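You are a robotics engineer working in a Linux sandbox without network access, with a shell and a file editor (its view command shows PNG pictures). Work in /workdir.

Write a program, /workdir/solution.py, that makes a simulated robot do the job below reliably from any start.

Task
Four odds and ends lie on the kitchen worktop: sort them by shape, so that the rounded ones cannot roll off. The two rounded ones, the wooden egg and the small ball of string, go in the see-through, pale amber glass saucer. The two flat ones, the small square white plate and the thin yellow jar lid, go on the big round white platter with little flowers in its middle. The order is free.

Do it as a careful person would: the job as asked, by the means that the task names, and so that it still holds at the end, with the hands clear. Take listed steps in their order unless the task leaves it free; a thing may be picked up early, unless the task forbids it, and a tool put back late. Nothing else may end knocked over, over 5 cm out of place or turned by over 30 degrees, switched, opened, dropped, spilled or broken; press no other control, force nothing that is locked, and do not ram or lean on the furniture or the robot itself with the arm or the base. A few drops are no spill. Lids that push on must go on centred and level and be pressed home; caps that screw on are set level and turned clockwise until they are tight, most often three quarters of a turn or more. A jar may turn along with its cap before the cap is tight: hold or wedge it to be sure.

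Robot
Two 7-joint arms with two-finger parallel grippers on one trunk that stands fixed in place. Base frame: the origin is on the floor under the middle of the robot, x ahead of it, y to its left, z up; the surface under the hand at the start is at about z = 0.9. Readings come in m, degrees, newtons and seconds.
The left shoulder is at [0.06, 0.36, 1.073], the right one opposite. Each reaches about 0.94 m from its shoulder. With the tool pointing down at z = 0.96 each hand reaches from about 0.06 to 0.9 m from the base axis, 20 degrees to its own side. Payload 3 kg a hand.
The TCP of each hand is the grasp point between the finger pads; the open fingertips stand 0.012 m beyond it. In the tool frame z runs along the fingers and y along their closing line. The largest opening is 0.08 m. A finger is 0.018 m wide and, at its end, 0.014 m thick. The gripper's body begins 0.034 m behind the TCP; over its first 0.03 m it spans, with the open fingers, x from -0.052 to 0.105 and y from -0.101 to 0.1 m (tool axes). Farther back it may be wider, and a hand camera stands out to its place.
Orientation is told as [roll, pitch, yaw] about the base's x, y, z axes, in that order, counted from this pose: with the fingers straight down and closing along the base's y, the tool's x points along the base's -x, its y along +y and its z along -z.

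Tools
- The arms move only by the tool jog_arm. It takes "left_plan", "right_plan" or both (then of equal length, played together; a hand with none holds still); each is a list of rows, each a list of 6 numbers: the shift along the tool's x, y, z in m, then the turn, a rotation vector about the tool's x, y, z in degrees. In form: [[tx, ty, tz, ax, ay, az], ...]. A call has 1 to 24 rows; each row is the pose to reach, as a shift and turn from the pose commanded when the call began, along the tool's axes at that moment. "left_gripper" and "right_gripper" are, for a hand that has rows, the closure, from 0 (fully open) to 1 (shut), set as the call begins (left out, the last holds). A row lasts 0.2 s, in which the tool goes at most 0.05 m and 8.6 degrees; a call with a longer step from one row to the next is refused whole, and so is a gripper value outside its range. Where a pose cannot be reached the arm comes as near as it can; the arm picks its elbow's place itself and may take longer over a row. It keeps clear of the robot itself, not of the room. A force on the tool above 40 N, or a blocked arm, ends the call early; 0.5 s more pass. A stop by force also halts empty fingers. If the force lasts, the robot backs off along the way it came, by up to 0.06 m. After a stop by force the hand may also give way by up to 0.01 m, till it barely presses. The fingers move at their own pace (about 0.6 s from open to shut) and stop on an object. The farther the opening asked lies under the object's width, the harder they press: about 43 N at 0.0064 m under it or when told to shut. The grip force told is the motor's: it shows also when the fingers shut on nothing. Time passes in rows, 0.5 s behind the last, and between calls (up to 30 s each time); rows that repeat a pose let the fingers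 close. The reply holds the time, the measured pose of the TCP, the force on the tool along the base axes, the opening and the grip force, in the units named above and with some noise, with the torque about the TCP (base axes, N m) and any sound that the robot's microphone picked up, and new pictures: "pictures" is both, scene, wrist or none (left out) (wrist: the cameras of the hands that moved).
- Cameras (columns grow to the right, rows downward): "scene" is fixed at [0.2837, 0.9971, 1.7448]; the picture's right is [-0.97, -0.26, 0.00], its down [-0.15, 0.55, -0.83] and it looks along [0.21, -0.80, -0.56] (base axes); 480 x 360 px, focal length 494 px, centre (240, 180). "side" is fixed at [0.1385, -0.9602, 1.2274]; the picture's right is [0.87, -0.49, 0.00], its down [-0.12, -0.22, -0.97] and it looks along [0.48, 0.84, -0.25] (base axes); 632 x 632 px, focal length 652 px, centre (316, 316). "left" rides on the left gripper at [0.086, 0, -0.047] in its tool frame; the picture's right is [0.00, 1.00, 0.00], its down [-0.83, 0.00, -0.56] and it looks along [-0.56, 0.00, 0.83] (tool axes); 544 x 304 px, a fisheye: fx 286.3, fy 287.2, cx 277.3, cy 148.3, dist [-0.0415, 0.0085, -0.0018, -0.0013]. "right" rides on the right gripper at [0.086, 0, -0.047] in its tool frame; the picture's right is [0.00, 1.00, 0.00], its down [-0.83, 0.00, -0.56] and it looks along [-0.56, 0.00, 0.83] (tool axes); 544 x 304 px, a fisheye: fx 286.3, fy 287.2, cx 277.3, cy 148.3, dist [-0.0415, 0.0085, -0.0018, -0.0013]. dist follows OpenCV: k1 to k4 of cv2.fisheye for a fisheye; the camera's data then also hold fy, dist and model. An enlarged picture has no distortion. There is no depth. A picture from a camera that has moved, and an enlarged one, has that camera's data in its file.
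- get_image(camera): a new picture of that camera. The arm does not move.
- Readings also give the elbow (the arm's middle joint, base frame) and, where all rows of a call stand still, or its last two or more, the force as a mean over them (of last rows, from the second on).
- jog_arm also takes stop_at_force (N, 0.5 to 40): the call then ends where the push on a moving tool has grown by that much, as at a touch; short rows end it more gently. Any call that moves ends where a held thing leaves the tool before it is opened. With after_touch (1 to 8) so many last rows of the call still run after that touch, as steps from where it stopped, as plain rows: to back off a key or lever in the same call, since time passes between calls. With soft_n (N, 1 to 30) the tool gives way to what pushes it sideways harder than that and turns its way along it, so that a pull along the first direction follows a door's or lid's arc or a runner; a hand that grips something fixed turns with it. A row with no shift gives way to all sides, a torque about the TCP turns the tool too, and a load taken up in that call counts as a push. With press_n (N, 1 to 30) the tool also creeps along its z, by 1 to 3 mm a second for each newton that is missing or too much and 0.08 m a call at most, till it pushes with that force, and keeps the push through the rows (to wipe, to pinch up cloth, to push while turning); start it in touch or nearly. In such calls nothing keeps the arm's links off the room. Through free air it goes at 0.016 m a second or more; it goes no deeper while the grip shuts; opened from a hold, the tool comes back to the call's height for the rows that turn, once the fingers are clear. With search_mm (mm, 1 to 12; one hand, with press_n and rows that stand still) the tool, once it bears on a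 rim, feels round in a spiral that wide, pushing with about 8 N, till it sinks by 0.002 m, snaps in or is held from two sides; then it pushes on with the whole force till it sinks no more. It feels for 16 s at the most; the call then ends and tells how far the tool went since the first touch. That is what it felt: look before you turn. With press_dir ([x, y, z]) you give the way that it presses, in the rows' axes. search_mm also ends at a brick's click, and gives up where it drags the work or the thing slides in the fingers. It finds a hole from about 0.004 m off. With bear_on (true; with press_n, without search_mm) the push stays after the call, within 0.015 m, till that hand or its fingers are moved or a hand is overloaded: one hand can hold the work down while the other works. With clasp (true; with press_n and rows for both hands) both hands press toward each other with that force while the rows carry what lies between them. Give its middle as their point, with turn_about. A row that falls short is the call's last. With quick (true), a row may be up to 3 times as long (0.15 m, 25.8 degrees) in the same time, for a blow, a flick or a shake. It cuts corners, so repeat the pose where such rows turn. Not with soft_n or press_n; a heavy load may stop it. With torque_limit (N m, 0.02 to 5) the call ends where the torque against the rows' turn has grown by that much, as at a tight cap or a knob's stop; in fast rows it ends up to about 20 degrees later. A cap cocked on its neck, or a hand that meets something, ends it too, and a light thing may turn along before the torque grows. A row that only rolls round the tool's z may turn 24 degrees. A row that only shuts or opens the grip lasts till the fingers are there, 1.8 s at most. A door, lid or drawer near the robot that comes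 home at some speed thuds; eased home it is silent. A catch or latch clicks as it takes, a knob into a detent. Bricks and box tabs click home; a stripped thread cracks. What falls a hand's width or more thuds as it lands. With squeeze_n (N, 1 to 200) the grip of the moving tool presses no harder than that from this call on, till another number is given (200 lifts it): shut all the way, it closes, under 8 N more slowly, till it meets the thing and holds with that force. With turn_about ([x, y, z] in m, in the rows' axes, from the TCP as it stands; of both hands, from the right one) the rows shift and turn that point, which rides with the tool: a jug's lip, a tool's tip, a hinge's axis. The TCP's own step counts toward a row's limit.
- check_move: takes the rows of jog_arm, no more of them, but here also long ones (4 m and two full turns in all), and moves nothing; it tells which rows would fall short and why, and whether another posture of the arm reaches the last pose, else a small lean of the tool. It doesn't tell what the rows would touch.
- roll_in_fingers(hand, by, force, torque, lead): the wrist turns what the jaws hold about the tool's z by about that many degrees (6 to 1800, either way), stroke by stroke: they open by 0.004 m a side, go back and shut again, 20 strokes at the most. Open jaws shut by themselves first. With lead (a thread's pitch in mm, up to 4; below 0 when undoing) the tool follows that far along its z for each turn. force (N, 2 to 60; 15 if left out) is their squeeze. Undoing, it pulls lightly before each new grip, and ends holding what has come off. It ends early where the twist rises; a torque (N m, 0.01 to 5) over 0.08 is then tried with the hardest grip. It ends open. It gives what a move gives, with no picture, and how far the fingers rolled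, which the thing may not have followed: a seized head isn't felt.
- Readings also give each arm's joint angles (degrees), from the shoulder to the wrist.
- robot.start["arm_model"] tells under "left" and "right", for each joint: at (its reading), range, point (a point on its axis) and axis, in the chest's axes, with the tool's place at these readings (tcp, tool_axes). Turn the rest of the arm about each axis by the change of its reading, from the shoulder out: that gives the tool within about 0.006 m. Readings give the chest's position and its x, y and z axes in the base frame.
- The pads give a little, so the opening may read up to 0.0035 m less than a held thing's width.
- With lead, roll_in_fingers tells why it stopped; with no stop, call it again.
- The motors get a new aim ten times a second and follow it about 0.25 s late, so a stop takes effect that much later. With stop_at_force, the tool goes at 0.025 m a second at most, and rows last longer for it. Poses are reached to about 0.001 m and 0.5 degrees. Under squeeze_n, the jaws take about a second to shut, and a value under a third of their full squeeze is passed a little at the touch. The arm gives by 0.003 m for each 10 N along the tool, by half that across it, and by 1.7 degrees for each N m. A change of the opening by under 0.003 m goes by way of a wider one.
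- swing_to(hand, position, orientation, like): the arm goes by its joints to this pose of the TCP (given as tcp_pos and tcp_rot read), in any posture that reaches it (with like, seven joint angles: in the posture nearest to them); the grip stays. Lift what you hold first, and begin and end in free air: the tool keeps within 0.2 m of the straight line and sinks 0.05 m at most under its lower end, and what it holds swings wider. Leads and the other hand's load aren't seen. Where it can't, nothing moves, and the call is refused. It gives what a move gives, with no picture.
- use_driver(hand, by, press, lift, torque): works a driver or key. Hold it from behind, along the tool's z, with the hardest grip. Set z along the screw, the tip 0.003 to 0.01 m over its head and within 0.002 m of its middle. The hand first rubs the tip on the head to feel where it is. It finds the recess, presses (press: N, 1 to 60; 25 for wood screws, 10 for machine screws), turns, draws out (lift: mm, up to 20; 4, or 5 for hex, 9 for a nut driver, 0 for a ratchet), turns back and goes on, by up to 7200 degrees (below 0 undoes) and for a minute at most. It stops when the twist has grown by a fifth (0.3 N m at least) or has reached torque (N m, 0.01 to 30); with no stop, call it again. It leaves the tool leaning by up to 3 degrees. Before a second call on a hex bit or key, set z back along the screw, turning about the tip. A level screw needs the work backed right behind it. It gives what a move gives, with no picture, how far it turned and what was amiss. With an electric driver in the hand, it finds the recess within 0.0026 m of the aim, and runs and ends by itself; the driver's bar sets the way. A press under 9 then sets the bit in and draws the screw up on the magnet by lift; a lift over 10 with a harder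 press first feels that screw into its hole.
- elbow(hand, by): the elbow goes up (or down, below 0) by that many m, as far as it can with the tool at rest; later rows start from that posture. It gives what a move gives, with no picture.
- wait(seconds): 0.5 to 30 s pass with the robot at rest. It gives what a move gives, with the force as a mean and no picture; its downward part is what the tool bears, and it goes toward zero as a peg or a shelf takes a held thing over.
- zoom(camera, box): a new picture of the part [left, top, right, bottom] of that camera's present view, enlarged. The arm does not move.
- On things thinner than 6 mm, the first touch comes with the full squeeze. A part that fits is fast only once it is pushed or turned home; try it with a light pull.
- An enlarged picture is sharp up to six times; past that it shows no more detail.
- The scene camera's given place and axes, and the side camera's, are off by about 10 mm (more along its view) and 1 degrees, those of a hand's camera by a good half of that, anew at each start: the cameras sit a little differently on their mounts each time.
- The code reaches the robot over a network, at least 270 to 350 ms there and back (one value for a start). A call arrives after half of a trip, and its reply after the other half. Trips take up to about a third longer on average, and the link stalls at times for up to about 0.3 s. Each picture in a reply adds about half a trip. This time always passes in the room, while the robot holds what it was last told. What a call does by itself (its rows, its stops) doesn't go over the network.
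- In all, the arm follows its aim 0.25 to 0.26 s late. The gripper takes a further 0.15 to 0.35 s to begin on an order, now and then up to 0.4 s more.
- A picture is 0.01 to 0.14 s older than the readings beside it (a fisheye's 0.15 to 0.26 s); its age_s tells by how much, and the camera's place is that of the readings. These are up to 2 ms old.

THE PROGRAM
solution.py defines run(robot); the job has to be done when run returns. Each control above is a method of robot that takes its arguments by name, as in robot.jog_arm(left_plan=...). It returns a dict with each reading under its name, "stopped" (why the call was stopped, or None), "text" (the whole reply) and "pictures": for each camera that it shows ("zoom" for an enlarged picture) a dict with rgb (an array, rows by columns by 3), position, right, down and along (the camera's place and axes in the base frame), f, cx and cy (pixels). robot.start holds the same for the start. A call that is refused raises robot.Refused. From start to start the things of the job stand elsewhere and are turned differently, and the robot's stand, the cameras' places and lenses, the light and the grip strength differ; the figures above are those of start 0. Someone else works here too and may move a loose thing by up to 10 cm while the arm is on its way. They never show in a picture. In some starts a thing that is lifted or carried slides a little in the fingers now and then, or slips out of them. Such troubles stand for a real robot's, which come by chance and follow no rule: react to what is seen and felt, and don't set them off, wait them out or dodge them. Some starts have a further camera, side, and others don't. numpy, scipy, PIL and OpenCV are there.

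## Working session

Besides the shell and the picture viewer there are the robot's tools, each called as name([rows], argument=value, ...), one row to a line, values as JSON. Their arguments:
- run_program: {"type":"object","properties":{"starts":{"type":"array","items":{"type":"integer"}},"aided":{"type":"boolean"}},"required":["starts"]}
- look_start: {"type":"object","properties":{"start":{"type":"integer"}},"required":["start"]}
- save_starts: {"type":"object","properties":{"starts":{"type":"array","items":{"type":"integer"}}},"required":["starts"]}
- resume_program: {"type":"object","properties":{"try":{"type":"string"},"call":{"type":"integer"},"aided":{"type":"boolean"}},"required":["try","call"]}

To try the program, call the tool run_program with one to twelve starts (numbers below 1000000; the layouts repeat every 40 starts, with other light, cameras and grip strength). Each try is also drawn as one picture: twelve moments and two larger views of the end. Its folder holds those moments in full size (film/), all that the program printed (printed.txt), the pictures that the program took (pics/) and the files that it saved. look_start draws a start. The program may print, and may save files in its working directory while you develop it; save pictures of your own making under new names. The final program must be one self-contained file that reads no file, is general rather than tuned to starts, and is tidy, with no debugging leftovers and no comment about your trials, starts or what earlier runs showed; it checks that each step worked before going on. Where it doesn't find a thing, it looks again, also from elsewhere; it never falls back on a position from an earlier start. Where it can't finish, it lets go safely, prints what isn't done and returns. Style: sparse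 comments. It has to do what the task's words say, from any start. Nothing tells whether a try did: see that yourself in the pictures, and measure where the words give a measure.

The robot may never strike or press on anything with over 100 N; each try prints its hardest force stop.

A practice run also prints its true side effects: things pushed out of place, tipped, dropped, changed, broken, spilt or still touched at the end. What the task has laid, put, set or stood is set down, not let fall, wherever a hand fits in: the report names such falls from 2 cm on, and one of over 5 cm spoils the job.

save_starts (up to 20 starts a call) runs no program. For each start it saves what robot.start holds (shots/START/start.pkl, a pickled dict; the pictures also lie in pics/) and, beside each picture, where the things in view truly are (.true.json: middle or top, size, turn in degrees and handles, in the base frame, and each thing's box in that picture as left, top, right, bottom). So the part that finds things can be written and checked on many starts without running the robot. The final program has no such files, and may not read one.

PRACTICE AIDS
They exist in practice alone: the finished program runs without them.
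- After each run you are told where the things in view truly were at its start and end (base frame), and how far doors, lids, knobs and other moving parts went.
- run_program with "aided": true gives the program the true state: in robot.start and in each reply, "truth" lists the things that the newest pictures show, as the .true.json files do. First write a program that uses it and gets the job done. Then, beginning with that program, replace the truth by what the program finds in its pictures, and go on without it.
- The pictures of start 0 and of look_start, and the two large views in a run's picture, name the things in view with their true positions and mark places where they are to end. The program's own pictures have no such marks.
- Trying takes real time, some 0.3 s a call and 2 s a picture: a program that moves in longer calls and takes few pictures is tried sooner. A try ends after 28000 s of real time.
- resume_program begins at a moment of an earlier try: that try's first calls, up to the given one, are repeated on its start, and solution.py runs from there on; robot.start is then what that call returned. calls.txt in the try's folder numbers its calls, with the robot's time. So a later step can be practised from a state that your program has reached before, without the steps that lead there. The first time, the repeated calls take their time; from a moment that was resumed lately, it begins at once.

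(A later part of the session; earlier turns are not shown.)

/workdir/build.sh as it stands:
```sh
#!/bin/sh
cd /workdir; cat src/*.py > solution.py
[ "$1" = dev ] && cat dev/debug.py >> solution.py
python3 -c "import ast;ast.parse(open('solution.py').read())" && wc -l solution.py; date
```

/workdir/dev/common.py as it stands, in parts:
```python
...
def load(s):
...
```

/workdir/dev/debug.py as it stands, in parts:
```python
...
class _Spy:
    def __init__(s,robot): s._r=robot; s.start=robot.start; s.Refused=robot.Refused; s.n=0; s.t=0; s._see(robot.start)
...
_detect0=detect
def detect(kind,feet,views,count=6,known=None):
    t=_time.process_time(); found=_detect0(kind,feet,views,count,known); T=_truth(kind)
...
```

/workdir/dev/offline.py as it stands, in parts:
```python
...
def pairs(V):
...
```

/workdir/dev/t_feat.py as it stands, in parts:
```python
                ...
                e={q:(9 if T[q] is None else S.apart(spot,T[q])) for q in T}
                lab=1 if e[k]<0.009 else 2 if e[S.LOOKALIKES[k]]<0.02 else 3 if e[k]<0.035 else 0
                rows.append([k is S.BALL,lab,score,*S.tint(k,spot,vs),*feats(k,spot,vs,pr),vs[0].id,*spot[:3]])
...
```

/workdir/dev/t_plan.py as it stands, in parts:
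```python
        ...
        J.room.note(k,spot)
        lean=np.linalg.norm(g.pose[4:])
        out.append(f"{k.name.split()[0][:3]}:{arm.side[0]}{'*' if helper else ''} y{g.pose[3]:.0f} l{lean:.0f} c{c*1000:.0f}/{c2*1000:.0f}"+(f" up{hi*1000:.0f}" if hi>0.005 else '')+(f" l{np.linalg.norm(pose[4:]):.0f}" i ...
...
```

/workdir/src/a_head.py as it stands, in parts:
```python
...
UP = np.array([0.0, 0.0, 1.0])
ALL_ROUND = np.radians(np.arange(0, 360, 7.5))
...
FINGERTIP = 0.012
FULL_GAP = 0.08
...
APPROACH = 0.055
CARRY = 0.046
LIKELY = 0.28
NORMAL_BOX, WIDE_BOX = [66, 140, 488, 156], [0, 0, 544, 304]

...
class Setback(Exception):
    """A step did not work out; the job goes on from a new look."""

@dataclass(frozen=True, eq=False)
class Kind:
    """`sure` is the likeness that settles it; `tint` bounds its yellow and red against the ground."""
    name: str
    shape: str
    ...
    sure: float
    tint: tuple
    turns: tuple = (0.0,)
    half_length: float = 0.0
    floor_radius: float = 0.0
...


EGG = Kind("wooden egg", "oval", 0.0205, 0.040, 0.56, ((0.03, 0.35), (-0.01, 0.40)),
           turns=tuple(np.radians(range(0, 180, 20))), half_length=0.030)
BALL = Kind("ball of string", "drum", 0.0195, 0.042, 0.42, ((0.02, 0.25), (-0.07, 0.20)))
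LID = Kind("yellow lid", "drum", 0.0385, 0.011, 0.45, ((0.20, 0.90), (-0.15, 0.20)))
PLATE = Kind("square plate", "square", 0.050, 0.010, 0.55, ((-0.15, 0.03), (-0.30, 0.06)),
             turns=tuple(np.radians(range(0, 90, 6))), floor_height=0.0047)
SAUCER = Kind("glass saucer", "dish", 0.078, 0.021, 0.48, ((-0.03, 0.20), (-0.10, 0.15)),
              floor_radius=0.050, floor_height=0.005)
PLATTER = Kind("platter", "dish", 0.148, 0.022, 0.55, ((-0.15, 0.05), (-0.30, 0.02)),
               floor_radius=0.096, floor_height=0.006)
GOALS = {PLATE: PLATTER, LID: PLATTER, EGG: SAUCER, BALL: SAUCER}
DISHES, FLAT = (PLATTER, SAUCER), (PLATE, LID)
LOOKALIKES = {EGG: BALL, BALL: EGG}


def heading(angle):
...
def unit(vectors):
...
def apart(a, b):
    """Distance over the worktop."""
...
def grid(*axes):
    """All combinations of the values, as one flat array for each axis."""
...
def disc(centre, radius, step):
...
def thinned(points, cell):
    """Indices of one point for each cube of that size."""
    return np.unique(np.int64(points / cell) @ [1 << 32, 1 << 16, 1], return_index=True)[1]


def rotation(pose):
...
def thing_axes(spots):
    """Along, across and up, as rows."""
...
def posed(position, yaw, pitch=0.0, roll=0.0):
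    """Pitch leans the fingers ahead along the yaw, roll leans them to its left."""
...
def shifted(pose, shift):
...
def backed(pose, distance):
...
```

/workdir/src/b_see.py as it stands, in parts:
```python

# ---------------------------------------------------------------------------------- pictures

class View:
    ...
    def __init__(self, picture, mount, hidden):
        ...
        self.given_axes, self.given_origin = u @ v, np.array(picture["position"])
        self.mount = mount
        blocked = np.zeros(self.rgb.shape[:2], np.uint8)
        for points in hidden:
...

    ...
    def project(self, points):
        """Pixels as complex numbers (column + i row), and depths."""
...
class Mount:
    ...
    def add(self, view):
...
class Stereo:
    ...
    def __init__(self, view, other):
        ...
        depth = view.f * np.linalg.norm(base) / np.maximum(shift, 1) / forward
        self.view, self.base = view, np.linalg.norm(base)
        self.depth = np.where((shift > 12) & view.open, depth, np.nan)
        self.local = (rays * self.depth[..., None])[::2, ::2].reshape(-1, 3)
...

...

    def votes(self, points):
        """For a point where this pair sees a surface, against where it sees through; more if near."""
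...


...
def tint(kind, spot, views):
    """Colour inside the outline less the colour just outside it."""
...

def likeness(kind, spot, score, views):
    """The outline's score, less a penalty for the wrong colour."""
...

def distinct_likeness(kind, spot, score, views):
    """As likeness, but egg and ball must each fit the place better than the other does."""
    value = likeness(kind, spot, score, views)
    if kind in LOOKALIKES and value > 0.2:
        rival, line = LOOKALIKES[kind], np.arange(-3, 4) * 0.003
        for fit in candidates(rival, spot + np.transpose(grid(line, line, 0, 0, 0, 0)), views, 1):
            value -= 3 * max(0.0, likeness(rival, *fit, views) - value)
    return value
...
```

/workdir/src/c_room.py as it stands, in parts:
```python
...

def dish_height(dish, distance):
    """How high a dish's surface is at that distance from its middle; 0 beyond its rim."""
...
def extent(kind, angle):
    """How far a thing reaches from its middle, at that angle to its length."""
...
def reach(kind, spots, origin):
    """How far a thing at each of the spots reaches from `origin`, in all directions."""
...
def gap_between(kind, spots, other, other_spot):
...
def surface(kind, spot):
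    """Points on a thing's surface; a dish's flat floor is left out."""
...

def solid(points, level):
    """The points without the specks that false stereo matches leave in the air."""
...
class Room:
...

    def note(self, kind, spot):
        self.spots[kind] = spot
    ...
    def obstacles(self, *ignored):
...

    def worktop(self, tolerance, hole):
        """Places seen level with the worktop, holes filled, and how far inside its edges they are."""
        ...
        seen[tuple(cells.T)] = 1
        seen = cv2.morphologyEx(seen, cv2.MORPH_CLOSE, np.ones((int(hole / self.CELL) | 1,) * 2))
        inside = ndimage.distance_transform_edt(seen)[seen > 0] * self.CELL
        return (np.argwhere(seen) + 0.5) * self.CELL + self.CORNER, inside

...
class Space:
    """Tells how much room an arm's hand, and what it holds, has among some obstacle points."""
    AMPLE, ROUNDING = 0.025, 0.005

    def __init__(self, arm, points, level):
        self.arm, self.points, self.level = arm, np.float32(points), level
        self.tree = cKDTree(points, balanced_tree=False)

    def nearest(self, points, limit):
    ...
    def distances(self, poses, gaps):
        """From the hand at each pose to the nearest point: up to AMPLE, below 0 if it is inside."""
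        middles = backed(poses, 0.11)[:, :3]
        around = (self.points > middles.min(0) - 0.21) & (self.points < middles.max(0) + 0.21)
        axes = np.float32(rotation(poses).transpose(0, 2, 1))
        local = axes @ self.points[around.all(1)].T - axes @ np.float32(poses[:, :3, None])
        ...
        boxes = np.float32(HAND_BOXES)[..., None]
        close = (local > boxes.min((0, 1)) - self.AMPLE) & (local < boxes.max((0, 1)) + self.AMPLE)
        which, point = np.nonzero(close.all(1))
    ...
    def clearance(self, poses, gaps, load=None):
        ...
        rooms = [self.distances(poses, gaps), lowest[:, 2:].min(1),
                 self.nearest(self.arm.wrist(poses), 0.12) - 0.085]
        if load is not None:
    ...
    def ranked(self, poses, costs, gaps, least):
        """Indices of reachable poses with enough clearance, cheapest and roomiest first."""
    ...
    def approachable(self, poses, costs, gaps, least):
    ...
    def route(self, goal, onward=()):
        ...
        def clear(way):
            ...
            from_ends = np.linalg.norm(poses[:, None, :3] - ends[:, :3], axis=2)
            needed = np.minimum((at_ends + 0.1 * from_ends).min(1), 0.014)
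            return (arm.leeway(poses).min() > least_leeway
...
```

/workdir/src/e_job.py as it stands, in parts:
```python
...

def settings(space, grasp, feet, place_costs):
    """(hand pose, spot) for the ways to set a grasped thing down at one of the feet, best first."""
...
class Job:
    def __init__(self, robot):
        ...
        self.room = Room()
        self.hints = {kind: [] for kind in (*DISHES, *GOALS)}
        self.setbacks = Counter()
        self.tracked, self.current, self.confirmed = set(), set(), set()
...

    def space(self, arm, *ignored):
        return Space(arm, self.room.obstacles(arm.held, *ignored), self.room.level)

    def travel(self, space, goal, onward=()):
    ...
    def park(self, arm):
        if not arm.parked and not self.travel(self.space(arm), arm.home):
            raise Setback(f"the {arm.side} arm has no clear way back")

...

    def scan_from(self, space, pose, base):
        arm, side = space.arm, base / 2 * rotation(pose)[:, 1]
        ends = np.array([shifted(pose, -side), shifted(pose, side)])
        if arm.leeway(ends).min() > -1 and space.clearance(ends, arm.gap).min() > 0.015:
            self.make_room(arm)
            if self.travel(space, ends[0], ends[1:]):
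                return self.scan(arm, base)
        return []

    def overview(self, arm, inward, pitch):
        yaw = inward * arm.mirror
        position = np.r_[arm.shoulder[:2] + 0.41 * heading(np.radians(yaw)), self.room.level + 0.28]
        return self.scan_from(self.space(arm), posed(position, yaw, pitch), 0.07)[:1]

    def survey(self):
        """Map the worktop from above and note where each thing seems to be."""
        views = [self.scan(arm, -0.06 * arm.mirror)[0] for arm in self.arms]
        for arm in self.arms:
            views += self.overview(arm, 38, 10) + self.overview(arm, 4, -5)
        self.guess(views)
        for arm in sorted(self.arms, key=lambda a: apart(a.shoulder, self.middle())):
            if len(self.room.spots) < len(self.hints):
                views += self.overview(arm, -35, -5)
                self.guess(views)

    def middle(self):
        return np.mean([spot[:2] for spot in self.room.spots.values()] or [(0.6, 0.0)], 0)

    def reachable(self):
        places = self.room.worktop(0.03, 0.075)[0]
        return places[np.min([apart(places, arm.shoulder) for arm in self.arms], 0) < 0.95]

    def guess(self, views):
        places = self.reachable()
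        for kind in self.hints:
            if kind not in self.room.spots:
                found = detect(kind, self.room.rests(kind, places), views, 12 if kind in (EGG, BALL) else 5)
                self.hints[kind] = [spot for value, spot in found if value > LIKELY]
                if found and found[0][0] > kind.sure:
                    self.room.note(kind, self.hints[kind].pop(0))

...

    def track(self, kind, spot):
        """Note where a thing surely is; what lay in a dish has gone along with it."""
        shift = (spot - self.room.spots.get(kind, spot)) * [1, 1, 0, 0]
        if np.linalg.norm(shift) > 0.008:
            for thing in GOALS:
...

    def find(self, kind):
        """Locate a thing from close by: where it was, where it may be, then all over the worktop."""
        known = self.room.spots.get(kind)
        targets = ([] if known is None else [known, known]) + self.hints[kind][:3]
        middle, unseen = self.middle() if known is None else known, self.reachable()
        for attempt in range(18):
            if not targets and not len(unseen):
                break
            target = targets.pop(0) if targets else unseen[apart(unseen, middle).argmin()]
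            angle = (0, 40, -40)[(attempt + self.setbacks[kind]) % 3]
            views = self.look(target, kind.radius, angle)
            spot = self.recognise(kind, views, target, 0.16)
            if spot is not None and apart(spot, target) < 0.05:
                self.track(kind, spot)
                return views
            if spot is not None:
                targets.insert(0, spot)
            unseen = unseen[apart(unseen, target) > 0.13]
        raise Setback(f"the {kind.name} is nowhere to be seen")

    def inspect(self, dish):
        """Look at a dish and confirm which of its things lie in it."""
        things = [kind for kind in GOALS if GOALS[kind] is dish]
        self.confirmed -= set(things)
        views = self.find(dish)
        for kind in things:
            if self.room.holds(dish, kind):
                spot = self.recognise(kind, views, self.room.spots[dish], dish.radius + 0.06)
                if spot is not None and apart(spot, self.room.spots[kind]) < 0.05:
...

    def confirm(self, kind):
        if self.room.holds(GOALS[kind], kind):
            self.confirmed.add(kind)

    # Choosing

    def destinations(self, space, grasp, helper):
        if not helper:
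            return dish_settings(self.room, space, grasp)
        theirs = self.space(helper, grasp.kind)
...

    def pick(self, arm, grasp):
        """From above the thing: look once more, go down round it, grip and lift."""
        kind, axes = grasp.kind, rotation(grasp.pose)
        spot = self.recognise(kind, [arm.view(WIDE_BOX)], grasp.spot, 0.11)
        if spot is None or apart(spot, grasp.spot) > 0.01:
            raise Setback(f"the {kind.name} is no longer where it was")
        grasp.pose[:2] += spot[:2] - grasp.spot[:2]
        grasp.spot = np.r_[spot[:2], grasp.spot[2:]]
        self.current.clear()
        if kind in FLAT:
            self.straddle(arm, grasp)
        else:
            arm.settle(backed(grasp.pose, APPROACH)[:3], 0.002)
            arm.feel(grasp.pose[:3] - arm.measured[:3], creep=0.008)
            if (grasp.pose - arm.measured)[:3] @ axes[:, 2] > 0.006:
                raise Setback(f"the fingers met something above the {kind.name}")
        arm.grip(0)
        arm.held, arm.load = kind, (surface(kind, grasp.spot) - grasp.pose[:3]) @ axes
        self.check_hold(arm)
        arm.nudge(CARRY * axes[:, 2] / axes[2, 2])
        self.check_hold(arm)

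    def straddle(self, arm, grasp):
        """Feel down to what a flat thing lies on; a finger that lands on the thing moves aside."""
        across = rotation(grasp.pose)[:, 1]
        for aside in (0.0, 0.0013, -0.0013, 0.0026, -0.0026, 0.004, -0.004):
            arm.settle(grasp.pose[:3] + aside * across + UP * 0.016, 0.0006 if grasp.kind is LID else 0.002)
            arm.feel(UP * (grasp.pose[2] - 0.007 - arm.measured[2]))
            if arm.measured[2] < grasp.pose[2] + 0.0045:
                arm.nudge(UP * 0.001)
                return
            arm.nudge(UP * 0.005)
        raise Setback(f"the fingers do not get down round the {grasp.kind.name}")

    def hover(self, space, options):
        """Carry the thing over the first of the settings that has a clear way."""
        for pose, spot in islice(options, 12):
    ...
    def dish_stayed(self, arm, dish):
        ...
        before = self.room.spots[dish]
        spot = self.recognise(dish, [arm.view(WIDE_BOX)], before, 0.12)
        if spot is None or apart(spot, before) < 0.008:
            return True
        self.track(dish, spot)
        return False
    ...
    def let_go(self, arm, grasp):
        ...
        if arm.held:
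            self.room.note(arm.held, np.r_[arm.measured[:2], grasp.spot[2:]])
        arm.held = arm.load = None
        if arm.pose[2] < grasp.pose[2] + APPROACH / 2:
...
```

```bash
cd /workdir && python3 - <<'EOF'
def sub(path, old, new, n=1):
    s=open(path).read()
    assert s.count(old)==n, (path, old, s.count(old))
    open(path,'w').write(s.replace(old,new))
def between(path, a, b, new):
    s=open(path).read(); i=s.index(a); j=s.index(b,i) if b else len(s)
    open(path,'w').write(s[:i]+new+s[j:]); return s[i:j]
A,B,C,D,E=[f'src/{n}.py' for n in ('a_head','b_see','c_room','d_arm','e_job')]

# shapes move ahead of the pictures
shapes=between(C,"def dish_height(","def solid(","")
open(A,'a').write("\n\n"+shapes.rstrip()+"\n")
sub(A,'''    """`sure` is the likeness that settles it; `tint` bounds its yellow and red against the ground."""
''','''    """`sure` is the likeness that settles it, and `relief` the weight of stereo depth in that.

    `tint` bounds how much more yellow and more red it is than its surroundings.
    """
''')
sub(A,"    tint: tuple\n","    tint: tuple\n    relief: float = 0.0\n")
sub(A,'0.040, 0.56, ((0.03, 0.35), (-0.01, 0.40)),\n','0.040, 0.57, ((0.03, 0.35), (-0.01, 0.40)), relief=0.08,\n')
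sub(A,'0.042, 0.42, ((0.02, 0.25), (-0.07, 0.20)))','0.042, 0.52, ((0.02, 0.25), (-0.2, 0.2)), relief=0.2)')
sub(A,'0.010, 0.55, ((-0.15, 0.03)','0.010, 0.52, ((-0.15, 0.03)')

sub(B,"        self.mount = mount\n        blocked","        self.mount, self.pair = mount, None\n        blocked")
sub(B,"        self.view, self.base = view, np.linalg.norm(base)\n","        self.view, self.base, view.pair = view, np.linalg.norm(base), self\n")
between(B,"    def votes(","\n\n# ----",'''    def beyond(self, points):
        """How far behind the points a surface is seen, in units of the accuracy; NaN if none is."""
        pixels, depth = self.view.project(points)
        accuracy = 0.004 + 0.7 * depth ** 2 / (self.view.f * self.base)
        return np.where(depth > 0.05, self.depth[self.view.index(pixels)] - depth, np.nan) / accuracy

    def votes(self, points):
        """For points on a surface that is seen, against those seen through; more if near."""
        beyond = self.beyond(points)
        return ((abs(beyond) < 1) - 1.0 * (beyond > 1.5)) / ((points - self.view.origin) ** 2).sum(1)
''')
between(B,"def likeness(","def distinct_likeness(",'''def relief(kind, spot, views):
    """From 1 where stereo sees just the thing's surface to -1 where it sees something else."""
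    points, total, weight = surface(kind, spot), 0.0, 1e-6
    outward = unit(points - spot[:3] - UP * kind.height / 2)
    for view in views:
        if view.pair:
            facing = points[(outward * unit(view.origin - points)).sum(1) > 0.35]
            miss = abs(view.pair.beyond(facing))
            nearness = np.isfinite(miss).any() / ((spot[:3] - view.origin) ** 2).sum()
            total += nearness * ((miss < 1).sum() - (miss > 1.5).sum()) / max(len(miss), 1)
            weight += nearness
    return total / weight


def likeness(kind, spot, score, views):
    """The outline's score, less a penalty for the wrong colour, and with the evidence of depth."""
    low, high = np.array(kind.tint).T
    steps = tint(kind, spot, views)[1:]
    off_colour = np.maximum(0, np.maximum(low - steps, steps - high)).sum()
    return score - 1.5 * off_colour + kind.relief * relief(kind, spot, views)


''')
sub(B,"value -= 3 * max(","value -= 2 * max(")

sub(C,"    AMPLE, ROUNDING = 0.025, 0.005\n\n    def __init__(self, arm, points, level):\n        self.arm, self.points, self.level = arm, np.float32(points), level\n",
      "    ROUNDING = 0.005\n\n    def __init__(self, arm, points, level, ample):\n        self.arm, self.points, self.level, self.ample = arm, np.float32(points), level, ample\n")
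s=open(C).read().replace("self.AMPLE","self.ample").replace("up to AMPLE","up to `ample`"); open(C,'w').write(s)
sub(C,'''        middles = backed(poses, 0.11)[:, :3]
        around = (self.points > middles.min(0) - 0.21) & (self.points < middles.max(0) + 0.21)
''','''        middles, size = backed(poses, 0.11)[:, :3], 0.185 + self.ample
        around = (self.points > middles.min(0) - size) & (self.points < middles.max(0) + size)
''')
sub(C,"self.nearest(self.arm.wrist(poses), 0.12) - 0.085]","self.nearest(self.arm.wrist(poses), 0.085 + self.ample) - 0.085]")
sub(C,"(at_ends + 0.1 * from_ends).min(1), 0.014)","(at_ends + 0.1 * from_ends).min(1), 0.56 * self.ample)")
sub(C,"        seen = cv2.morphologyEx(seen, cv2.MORPH_CLOSE, np.ones((int(hole / self.CELL) | 1,) * 2))\n",
      "        seen = cv2.morphologyEx(seen, cv2.MORPH_CLOSE, np.ones((int(hole / self.CELL) | 1,) * 2))\n        seen = ndimage.binary_fill_holes(seen) if enclosed else seen\n")
sub(C,"def worktop(self, tolerance, hole):","def worktop(self, tolerance, hole, enclosed=False):")

between(E,"@dataclass\nclass Grasp","def settings(",'''def tilted(holds, spot):
    """Hand poses, given from the foot of a level thing, for the thing as it lies at the spot."""
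    axis = np.cross(UP, thing_axes(spot)[2])
    tilt = axis / np.sinc(np.arcsin(np.linalg.norm(axis)) / np.pi)
    positions = spot[:3] + Rotation.from_rotvec(tilt).apply(holds[..., :3])
    return np.concatenate([positions, holds[..., 3:] + np.degrees(np.roll(tilt, 1))], -1)


@dataclass
class Grasp:
    kind: Kind
    spot: np.ndarray
    hold: np.ndarray
    gap: float

    @property
    def pose(self):
        return tilted(self.hold, self.spot)

    @property
    def release_gap(self):
        return self.gap if self.kind in FLAT else self.gap - 0.008

    def carried(self, rests, turns, lean_shares):
        """Hand poses and spots once the thing is turned by `turns` degrees and put at `rests`."""
        spin = np.exp(1j * np.radians(turns))
        aside, lean = complex(*self.hold[:2]) * spin, complex(*self.hold[4:]) * spin * lean_shares
        positions = rests[:, :3] + np.c_[aside.real, aside.imag, np.full(len(rests), self.hold[2])]
        return (np.c_[positions, self.hold[3] + turns, lean.real, lean.imag],
                np.c_[rests[:, :3], self.spot[3] + np.radians(turns), rests[:, 4:]])


def grasps(space, kind, spot, may_lean):
    """The ways to take a thing from above, best first; the square plate is pinched by its rim."""
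    bearing, turn = space.arm.bearing(spot), np.degrees(spot[3])
    step = {PLATE: 90, LID: 15}.get(kind, 7.5)
    yaws = (turn if len(kind.turns) > 1 else bearing) + np.arange(-450, 450, step)
    pitches = np.arange(-48, 49, 6) if may_lean else 0
    rolls, lifts = (0, 0.002) if kind in FLAT else (np.arange(-24, 25, 8), (0.002, 0.008))
    yaw, pitch, roll, height, offset = grid(yaws[abs(yaws - bearing) < 210], pitches, rolls, lifts,
                                            (0.0475, -0.0475) if kind is PLATE else 0.0)
    costs = abs(yaw - bearing) / 70 + abs(pitch) / 12 + abs(roll) / 4 + 400 * height
    across = heading(np.radians(yaw + 90))
    if kind in FLAT:
        lean = np.radians(abs(pitch))
        height += kind.floor_height + FINGERTIP * np.cos(lean) + 0.0095 * np.sin(lean)
        gaps = np.full(len(yaw), 0.026 if kind is PLATE else FULL_GAP)
        costs += 5 * abs(across @ spot[4:]) * (kind is LID)
    else:
        askew = np.radians(yaw - turn) * (kind is EGG)
        height += kind.height / 2
        gaps = np.minimum(2 * extent(kind, askew + np.pi / 2) + 0.02, FULL_GAP)
        costs += 4 * abs(np.sin(2 * askew)) + 3 * np.sin(askew) ** 2
    holds = posed(np.c_[offset[:, None] * across, height], yaw, pitch, roll)
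    best = space.approachable(tilted(holds, spot), costs, gaps, -0.002)
    return (Grasp(kind, spot, holds[i], gaps[i]) for i in best)


''')
between(E,"def settings(","# -------",'''def settings(space, grasp, rests, place_costs):
    """(hand pose, spot) for the ways to set a grasped thing down at one of the rests, best first."""
    lean = np.linalg.norm(grasp.hold[4:])
    shares = 1 if grasp.kind in FLAT or not lean else (1, 0.6, 0.2)
    index, turns, shares = grid(np.arange(len(rests)), np.arange(-330, 331, 15), shares)
    poses, spots = grasp.carried(rests[index], turns, shares)
    twists = poses[:, 3] - space.arm.bearing(spots)
    costs = (place_costs(index, spots) + abs(turns) / 60 + abs(twists) / 120
             + (1 - shares) * lean / (3 if grasp.kind is BALL else 8))
    best = space.approachable(poses, costs, grasp.release_gap, 0.001)
    return ((poses[i], spots[i]) for i in best)


def dish_settings(room, space, grasp):
    """On the dish's flat floor, clear of its other thing, or out of that thing's way."""
    kind, dish, partner = grasp.kind, GOALS[grasp.kind], PARTNERS[grasp.kind]
    centre, shoulder = room.spots[dish], space.arm.shoulder

    def place_costs(_, spots):
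        rim = reach(kind, spots, centre)
        costs = 300 * np.maximum(0, rim.max(1) - dish.floor_radius - 0.004)
        if room.holds(dish, partner):
            gap = gap_between(kind, spots, partner, room.spots[partner])
            costs += 400 * np.maximum(0, 0.012 - gap) + 15 * apart(spots, centre)
            costs[gap < 0] = np.inf
        else:
            costs += 250 * np.maximum(-0.005, rim.min(1))
            for place in (shoulder, room.spots.get(partner, shoulder)):
                costs += np.maximum(0, unit(spots[:, :2] - centre[:2]) @ unit(place[:2] - centre[:2]))
        return np.where(rim.max(1) < dish.radius - 0.012, costs, np.inf)

    radii, angles = grid(np.linspace(0.2, 0.9, 8) * dish.floor_radius, ALL_ROUND[::3])
    places = centre[:2] + radii[:, None] * heading(angles)
    return settings(space, grasp, room.rests(kind, places), place_costs)


def free_settings(room, space, grasp, users):
    """On bare worktop near the thing, well inside its edges and within the users' reach."""
    size = extent(grasp.kind, ALL_ROUND).max()
    places, inside = room.worktop(0.005, 0.04)
    rests = room.rests(grasp.kind, places)
    footprints = cKDTree(space.points[:, :2], balanced_tree=False)
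    around = footprints.query(places, distance_upper_bound=0.2)[0]
    usable = (rests[:, 2] == room.level) & (inside > size + 0.02) & (around > size + 0.012)
    for arm in users:
        usable &= abs(apart(places, arm.shoulder) - 0.555) < 0.205
    costs = (100 * np.maximum(0, size + 0.045 - around) + 100 * np.maximum(0, size + 0.05 - inside)
             + 6 * apart(places, grasp.spot))
    best = np.flatnonzero(usable)[np.argsort(costs[usable])]
    best = best[np.sort(thinned(rests[best, :3], 0.02))][:40]
    return settings(space, grasp, rests[best], lambda index, _: costs[best][index])


''')
sub(A,"LOOKALIKES = {EGG: BALL, BALL: EGG}\n","PARTNERS = {PLATE: LID, LID: PLATE, EGG: BALL, BALL: EGG}\n")
sub(A,"DISHES, FLAT = (PLATTER, SAUCER), (PLATE, LID)\n","DISHES, FLAT, ROUNDED = (PLATTER, SAUCER), (PLATE, LID), (EGG, BALL)\n")
sub(B,"if kind in LOOKALIKES and","if kind in ROUNDED and")
sub(B,"LOOKALIKES[kind]","PARTNERS[kind]")
sub(A,"CARRY = 0.046\n","CARRY = 0.046\nWORKING_ROOM, LOOKING_ROOM = 0.025, 0.07\n")

sub(E,"        self.hints = {kind: [] for kind in (*DISHES, *GOALS)}\n","")
sub(E,'''    def space(self, arm, *ignored):
        return Space(arm, self.room.obstacles(arm.held, *ignored), self.room.level)
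''','''    def space(self, arm, *ignored, ample=WORKING_ROOM):
        return Space(arm, self.room.obstacles(arm.held, *ignored), self.room.level, ample)
''')
sub(E,'''        if not arm.parked and not self.travel(self.space(arm), arm.home):
''','''        spaces = (self.space(arm, ample=ample) for ample in (LOOKING_ROOM, WORKING_ROOM))
        if not arm.parked and not any(self.travel(space, arm.home) for space in spaces):
''')
between(E,"    def scan_from(","    def track(",'''    def scan_from(self, space, pose, base):
        arm, side = space.arm, base / 2 * rotation(pose)[:, 1]
        ends = np.array([shifted(pose, -side), shifted(pose, side)])
        if arm.leeway(ends).min() > -1 and space.clearance(ends, arm.gap).min() > 0.5 * space.ample:
            self.make_room(arm)
            if self.travel(space, ends[0], ends[1:]):
                return self.scan(arm, base)
        return []

    def overview(self, arm, radius, bearing, yaw, pitch):
        """Scan from high up; angles count toward the other arm."""
        place = arm.shoulder[:2] + radius * heading(np.radians(bearing * arm.mirror))
        pose = posed(np.r_[place, self.room.level + 0.28], yaw * arm.mirror, pitch)
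        return self.scan_from(self.space(arm, ample=LOOKING_ROOM), pose, 0.07)

    def survey(self):
        """Map the worktop from above and note where each thing seems to be."""
        for arm in self.arms:
            self.scan(arm, -0.06 * arm.mirror)
        for arm in self.arms:
            self.overview(arm, 0.41, 38, 38, 10)
            self.overview(arm, 0.41, 4, 4, -5)
        self.guess()
        for arm in sorted(self.arms, key=lambda a: apart(a.shoulder, self.middle())):
            missing = any(kind not in self.room.spots for kind in (*DISHES, *GOALS))
            if missing and self.overview(arm, 0.33, 0, -60, 0):
                self.guess()

    def guess(self):
        for kind in (*DISHES, *GOALS):
            if kind not in self.room.spots:
                for value, spot in self.sightings(kind, self.room.views(), self.reachable())[:1]:
                    if value > kind.sure:
                        self.room.note(kind, spot)

    def middle(self):
        return np.mean([spot[:2] for spot in self.room.spots.values()] or [(0.6, 0.0)], 0)

    def reachable(self):
        places = self.room.worktop(0.03, 0.075, enclosed=True)[0]
        return places[np.min([apart(places, arm.shoulder) for arm in self.arms], 0) < 0.95]

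    def look(self, target, size, angle):
        """A close stereo pair of a place, steeply and from `angle` degrees aside if there is room."""
        swing, back, height, pitch = grid((0, 20, -20, 40, -40, 65, -65),
                                          (-0.03, 0, 0.04, 0.08, 0.12, 0.17, 0.23),
                                          (0.12, 0.15, 0.2), (0, 12))
        slant = np.degrees(np.arctan2(back + 0.086, height + 0.047))
        costs = (abs(swing - angle) / 20 + abs(slant - max(18, 220 * size)) / 6 + pitch / 12
                 + 25 * abs(height - min(0.11 + 0.6 * size, 0.2)))
        arms = sorted(self.arms, key=lambda a: apart(target, a.shoulder) + 0.1 * a.parked)
        for ample, arm in product((LOOKING_ROOM, WORKING_ROOM), arms):
            yaw, space = arm.bearing(target) + swing, self.space(arm, ample=ample)
            places = target[:2] - back[:, None] * heading(np.radians(yaw))
            poses = posed(np.c_[places, self.room.level + height], yaw, pitch)
            for i in islice(space.ranked(poses, costs, arm.gap, 0.045), 8):
                views = self.scan_from(space, poses[i], 0.05)
                if views:
                    return views
        return []

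    def sightings(self, kind, views, places):
        """(likeness, spot) pairs, best first, but none where the other rounded thing is tracked."""
        tracked = {thing: self.room.spots[thing] for thing in self.tracked}
        taken = tracked.get(PARTNERS[kind] if kind in ROUNDED else None, (np.inf, np.inf))
        rests = self.room.rests(kind, places[apart(places, taken) > 0.03])
        found = detect(kind, rests, views, 12 if kind in ROUNDED else 6, tracked.get(kind))
        return [(value, spot) for value, spot in found if apart(spot, taken) > 0.03]

    def recognise(self, kind, views, near, radius, allowance=0.0):
        """The thing's spot in the views, on the worktop and within the radius, or None."""
        places = disc(near, radius, 0.003)
        off_worktop = cKDTree(np.vstack([self.reachable(), near[:2]])).query(places)[0] > 0.01
        found = self.sightings(kind, views, places[~off_worktop])
        return next((spot for value, spot in found if value > kind.sure - allowance), None)

''')
sub(E,"        for ample, arm in product((LOOKING_ROOM, WORKING_ROOM), arms):\n            yaw, space = arm.bearing(target) + swing, self.space(arm, ample=ample)\n",
      "        for arm in arms:\n            yaw, space = arm.bearing(target) + swing, self.space(arm, ample=LOOKING_ROOM)\n")
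sub(E,"        shift = (spot - self.room.spots.get(kind, spot)) * [1, 1, 0, 0]\n","        shift = (spot - self.room.spots.get(kind, spot)) * [1, 1, 0, 0, 0, 0]\n")
between(E,"    def find(","    def inspect(",'''    def find(self, kind):
        """Look where a thing most likely is, until a close look bears out a sure sighting."""
        known, places = self.room.spots.get(kind), self.reachable()
        if known is None:
            middle, clues = self.middle(), self.sightings(kind, self.room.views(), places)
        else:
            middle, clues = known, [(0.85, known)]
        clues += [(kind.sure - 0.15, place) for place in places[thinned(places, 0.13)]]
        visited = np.zeros((0, 2))

        def promise(clue):
            value, place = clue
            visits = (apart(visited, place) < (0.04 if value > kind.sure else 0.1)).sum()
            return value - 0.4 * apart(place, middle) - 0.25 * visits

        for attempt in range(14):
            value, target = max(clues, key=promise)
            angle = (0, 40, -40)[(attempt + self.setbacks[kind]) % 3]
            views = self.look(target, kind.radius, angle)
            spot = self.recognise(kind, views, target, 0.13)
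            if spot is not None and value > kind.sure and apart(spot, target) < 0.05:
                self.track(kind, spot)
                return views
            places, visited = self.reachable(), np.r_[visited, [target[:2]]]
            clues += self.sightings(kind, views, places[apart(places, target) < 0.35])[:3]
        raise Setback(f"the {kind.name} is nowhere to be seen")

''')
sub(A,"    return np.unique(np.int64(points / cell) @ [1 << 32, 1 << 16, 1], return_index=True)[1]",
      "    codes = np.int64(points / cell) @ (1 << 16) ** np.arange(points.shape[1])\n    return np.unique(codes, return_index=True)[1]")
sub(C,"    def note(self, kind, spot):","    def views(self):\n        return [pair.view for pair in self.pairs[-24:]]\n\n    def note(self, kind, spot):")
sub(E,"self.room.spots[dish], dish.radius + 0.06)","self.room.spots[dish], dish.radius + 0.03)")
between(E,"    def confirm(","    # Choosing",'''    def confirm(self, kind):
        """A thing is in its place if it lies within its dish's rim, and not on its partner."""
        dish, partner, spots = GOALS[kind], PARTNERS[kind], self.room.spots
        stacked = (partner in self.confirmed
                   and gap_between(kind, spots[kind], partner, spots[partner]) < -0.012)
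        if self.room.holds(dish, kind) and not stacked:
            self.confirmed.add(kind)

''')
between(E,"    def pick(","    def hover(",'''    def pick(self, arm, grasp):
        """From above the thing: look once more, go down round it, grip and lift."""
        kind, axes = grasp.kind, rotation(grasp.pose)
        spot = self.recognise(kind, [arm.view()], grasp.spot, 0.06)
        if spot is None or apart(spot, grasp.spot) > 0.009:
            raise Setback(f"the {kind.name} is no longer where it was")
        across = axes[:, 1] * [1, 1, 0]
        grasp.spot = shifted(grasp.spot, across * (across @ (spot - grasp.spot)[:3]))
        self.current.clear()
        if kind in FLAT:
            self.straddle(arm, grasp)
        else:
            arm.settle(backed(grasp.pose, APPROACH)[:3], 0.002)
            arm.feel(grasp.pose[:3] - arm.measured[:3], creep=0.008)
            if (grasp.pose - arm.measured)[:3] @ axes[:, 2] > 0.006:
                raise Setback(f"the hand met something above the {kind.name}")
        arm.grip(0)
        arm.held, arm.load = kind, (surface(kind, grasp.spot) - grasp.pose[:3]) @ axes
        self.check_hold(arm)
        rise = max(self.room.level + CARRY - grasp.spot[2], 0.034)
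        arm.nudge(rise * axes[:, 2] / axes[2, 2])
        self.check_hold(arm)

    def straddle(self, arm, grasp):
        """Feel down to what a flat thing lies on; a finger that lands on the thing moves aside."""
        goal, across, up = grasp.pose[:3], rotation(grasp.pose)[:, 1], thing_axes(grasp.spot)[2]
        for aside in (0.0, 0.0013, -0.0013, 0.0026, -0.0026, 0.004, -0.004):
            arm.settle(goal + aside * across + 0.016 * up, 0.0006 if grasp.kind is LID else 0.002)
            arm.feel(up * ((goal - arm.measured[:3]) @ up - 0.007))
            if (arm.measured[:3] - goal) @ up < 0.0045:
                arm.nudge(0.001 * up)
                return
            arm.nudge(0.005 * up)
        raise Setback(f"the fingers do not get down round the {grasp.kind.name}")

''')
sub(E,'''        spot = self.recognise(dish, [arm.view(WIDE_BOX)], before, 0.12)
        if spot is None or apart(spot, before) < 0.008:
            return True
''','''        spot = self.recognise(dish, [arm.view(WIDE_BOX)], before, 0.12, allowance=0.1)
        if spot is None:
            self.tracked.discard(dish)
            raise Setback(f"the {dish.name} is no longer where it was")
        if apart(spot, before) < 0.008:
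            return True
''')
sub(E,'''            self.room.note(arm.held, np.r_[arm.measured[:2], grasp.spot[2:]])
''','''            below = arm.measured[:3] + rotation(arm.measured) @ arm.load.mean(0)
            self.room.note(arm.held, self.room.rests(arm.held, below[None, :2])[0])
''')
EOF
sed -i 's/LOOKALIKES/PARTNERS/' dev/t_feat.py; sed -i 's/g.pose\[4:\])$/g.hold[4:])/' dev/t_plan.py; sed -i 's/^def detect(kind,feet,views,count=6,known=None):/def detect(kind,feet,views,count=6,known=None):/' dev/debug.py
(python3 dev/t_plan.py 1 10 24 32 8 & python3 dev/t_plan.py -v 11 22 35 0; wait); ./build.sh
```

```text
1 squ:l y-45 l0 c25/25 | yel:l y47 l0 c25/15 | woo:l y-44 l0 c25/10 | bal:l y-2 l0 c23/8 up20 4.2s
11 squ:r y0 l0 c18/25 [0.0, 0.038] | yel:l* y-18 l0 c25/25 [0.658, 0.108] | yel:r y38 l0 c25/16 [-0.022, -0.053] | woo:r y191 l36 c8/6 [-0.01, 0.023] | bal:r y30 l30 c12/10 [0.0, -0.03] 7.6s
10 squ:r y0 l0 c25/25 | yel:l* y-7 l0 c25/25 | yel:r y44 l0 c25/16 | woo:r y95 l0 c25/9 | bal:r y-23 l34 c6/15 up20 7.7s
22 squ:r y0 l0 c25/25 [0.0, 0.038] | yel:r y22 l0 c25/16 [-0.022, -0.053] | woo:r y194 l30 c9/9 up20 [0.018, 0.018] | bal:r y11 l0 c25/7 [-0.032, -0.013] 6.4s
24 squ:l y17 l0 c25/25 up20 | yel:l y64 l0 c25/14 up20 | woo:l y2 l6 c19/6 | bal:l y4 l0 c25/7 5.1s
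35 squ:r y0 l0 c18/25 [0.0, 0.038] | yel:l* y-7 l0 c25/25 [0.658, 0.108] | yel:r y38 l0 c25/16 [-0.022, -0.053] | woo:r y188 l30 c16/10 [-0.01, 0.023] | bal:r y9 l18 c25/8 [0.032, -0.013] 7.9s
32 squ:r y4 l0 c25/25 | yel:l* y-5 l0 c25/25 | yel:r y23 l0 c25/13 | woo:r y-30 l0 c21/10 | bal:r y58 l34 c9/14 6.5s
0 squ:r y0 l0 c25/25 [0.0, -0.038] | yel:l* y-7 l0 c25/25 [0.608, 0.163] | yel:r y44 l0 c25/16 [0.0, 0.058] | woo:r y86 l0 c25/6 [0.0, 0.025] | bal:r y190 l31 c10/6 [-0.011, -0.028] 7.4s
8 squ:r y0 l0 c18/25 | yel:l* y-49 l0 c25/25 | yel:r y44 l0 c25/13 | woo:r y66 l8 c19/11 | bal:r y-36 l24 c14/8 6.8s
1344 solution.py
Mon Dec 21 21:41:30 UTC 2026
```

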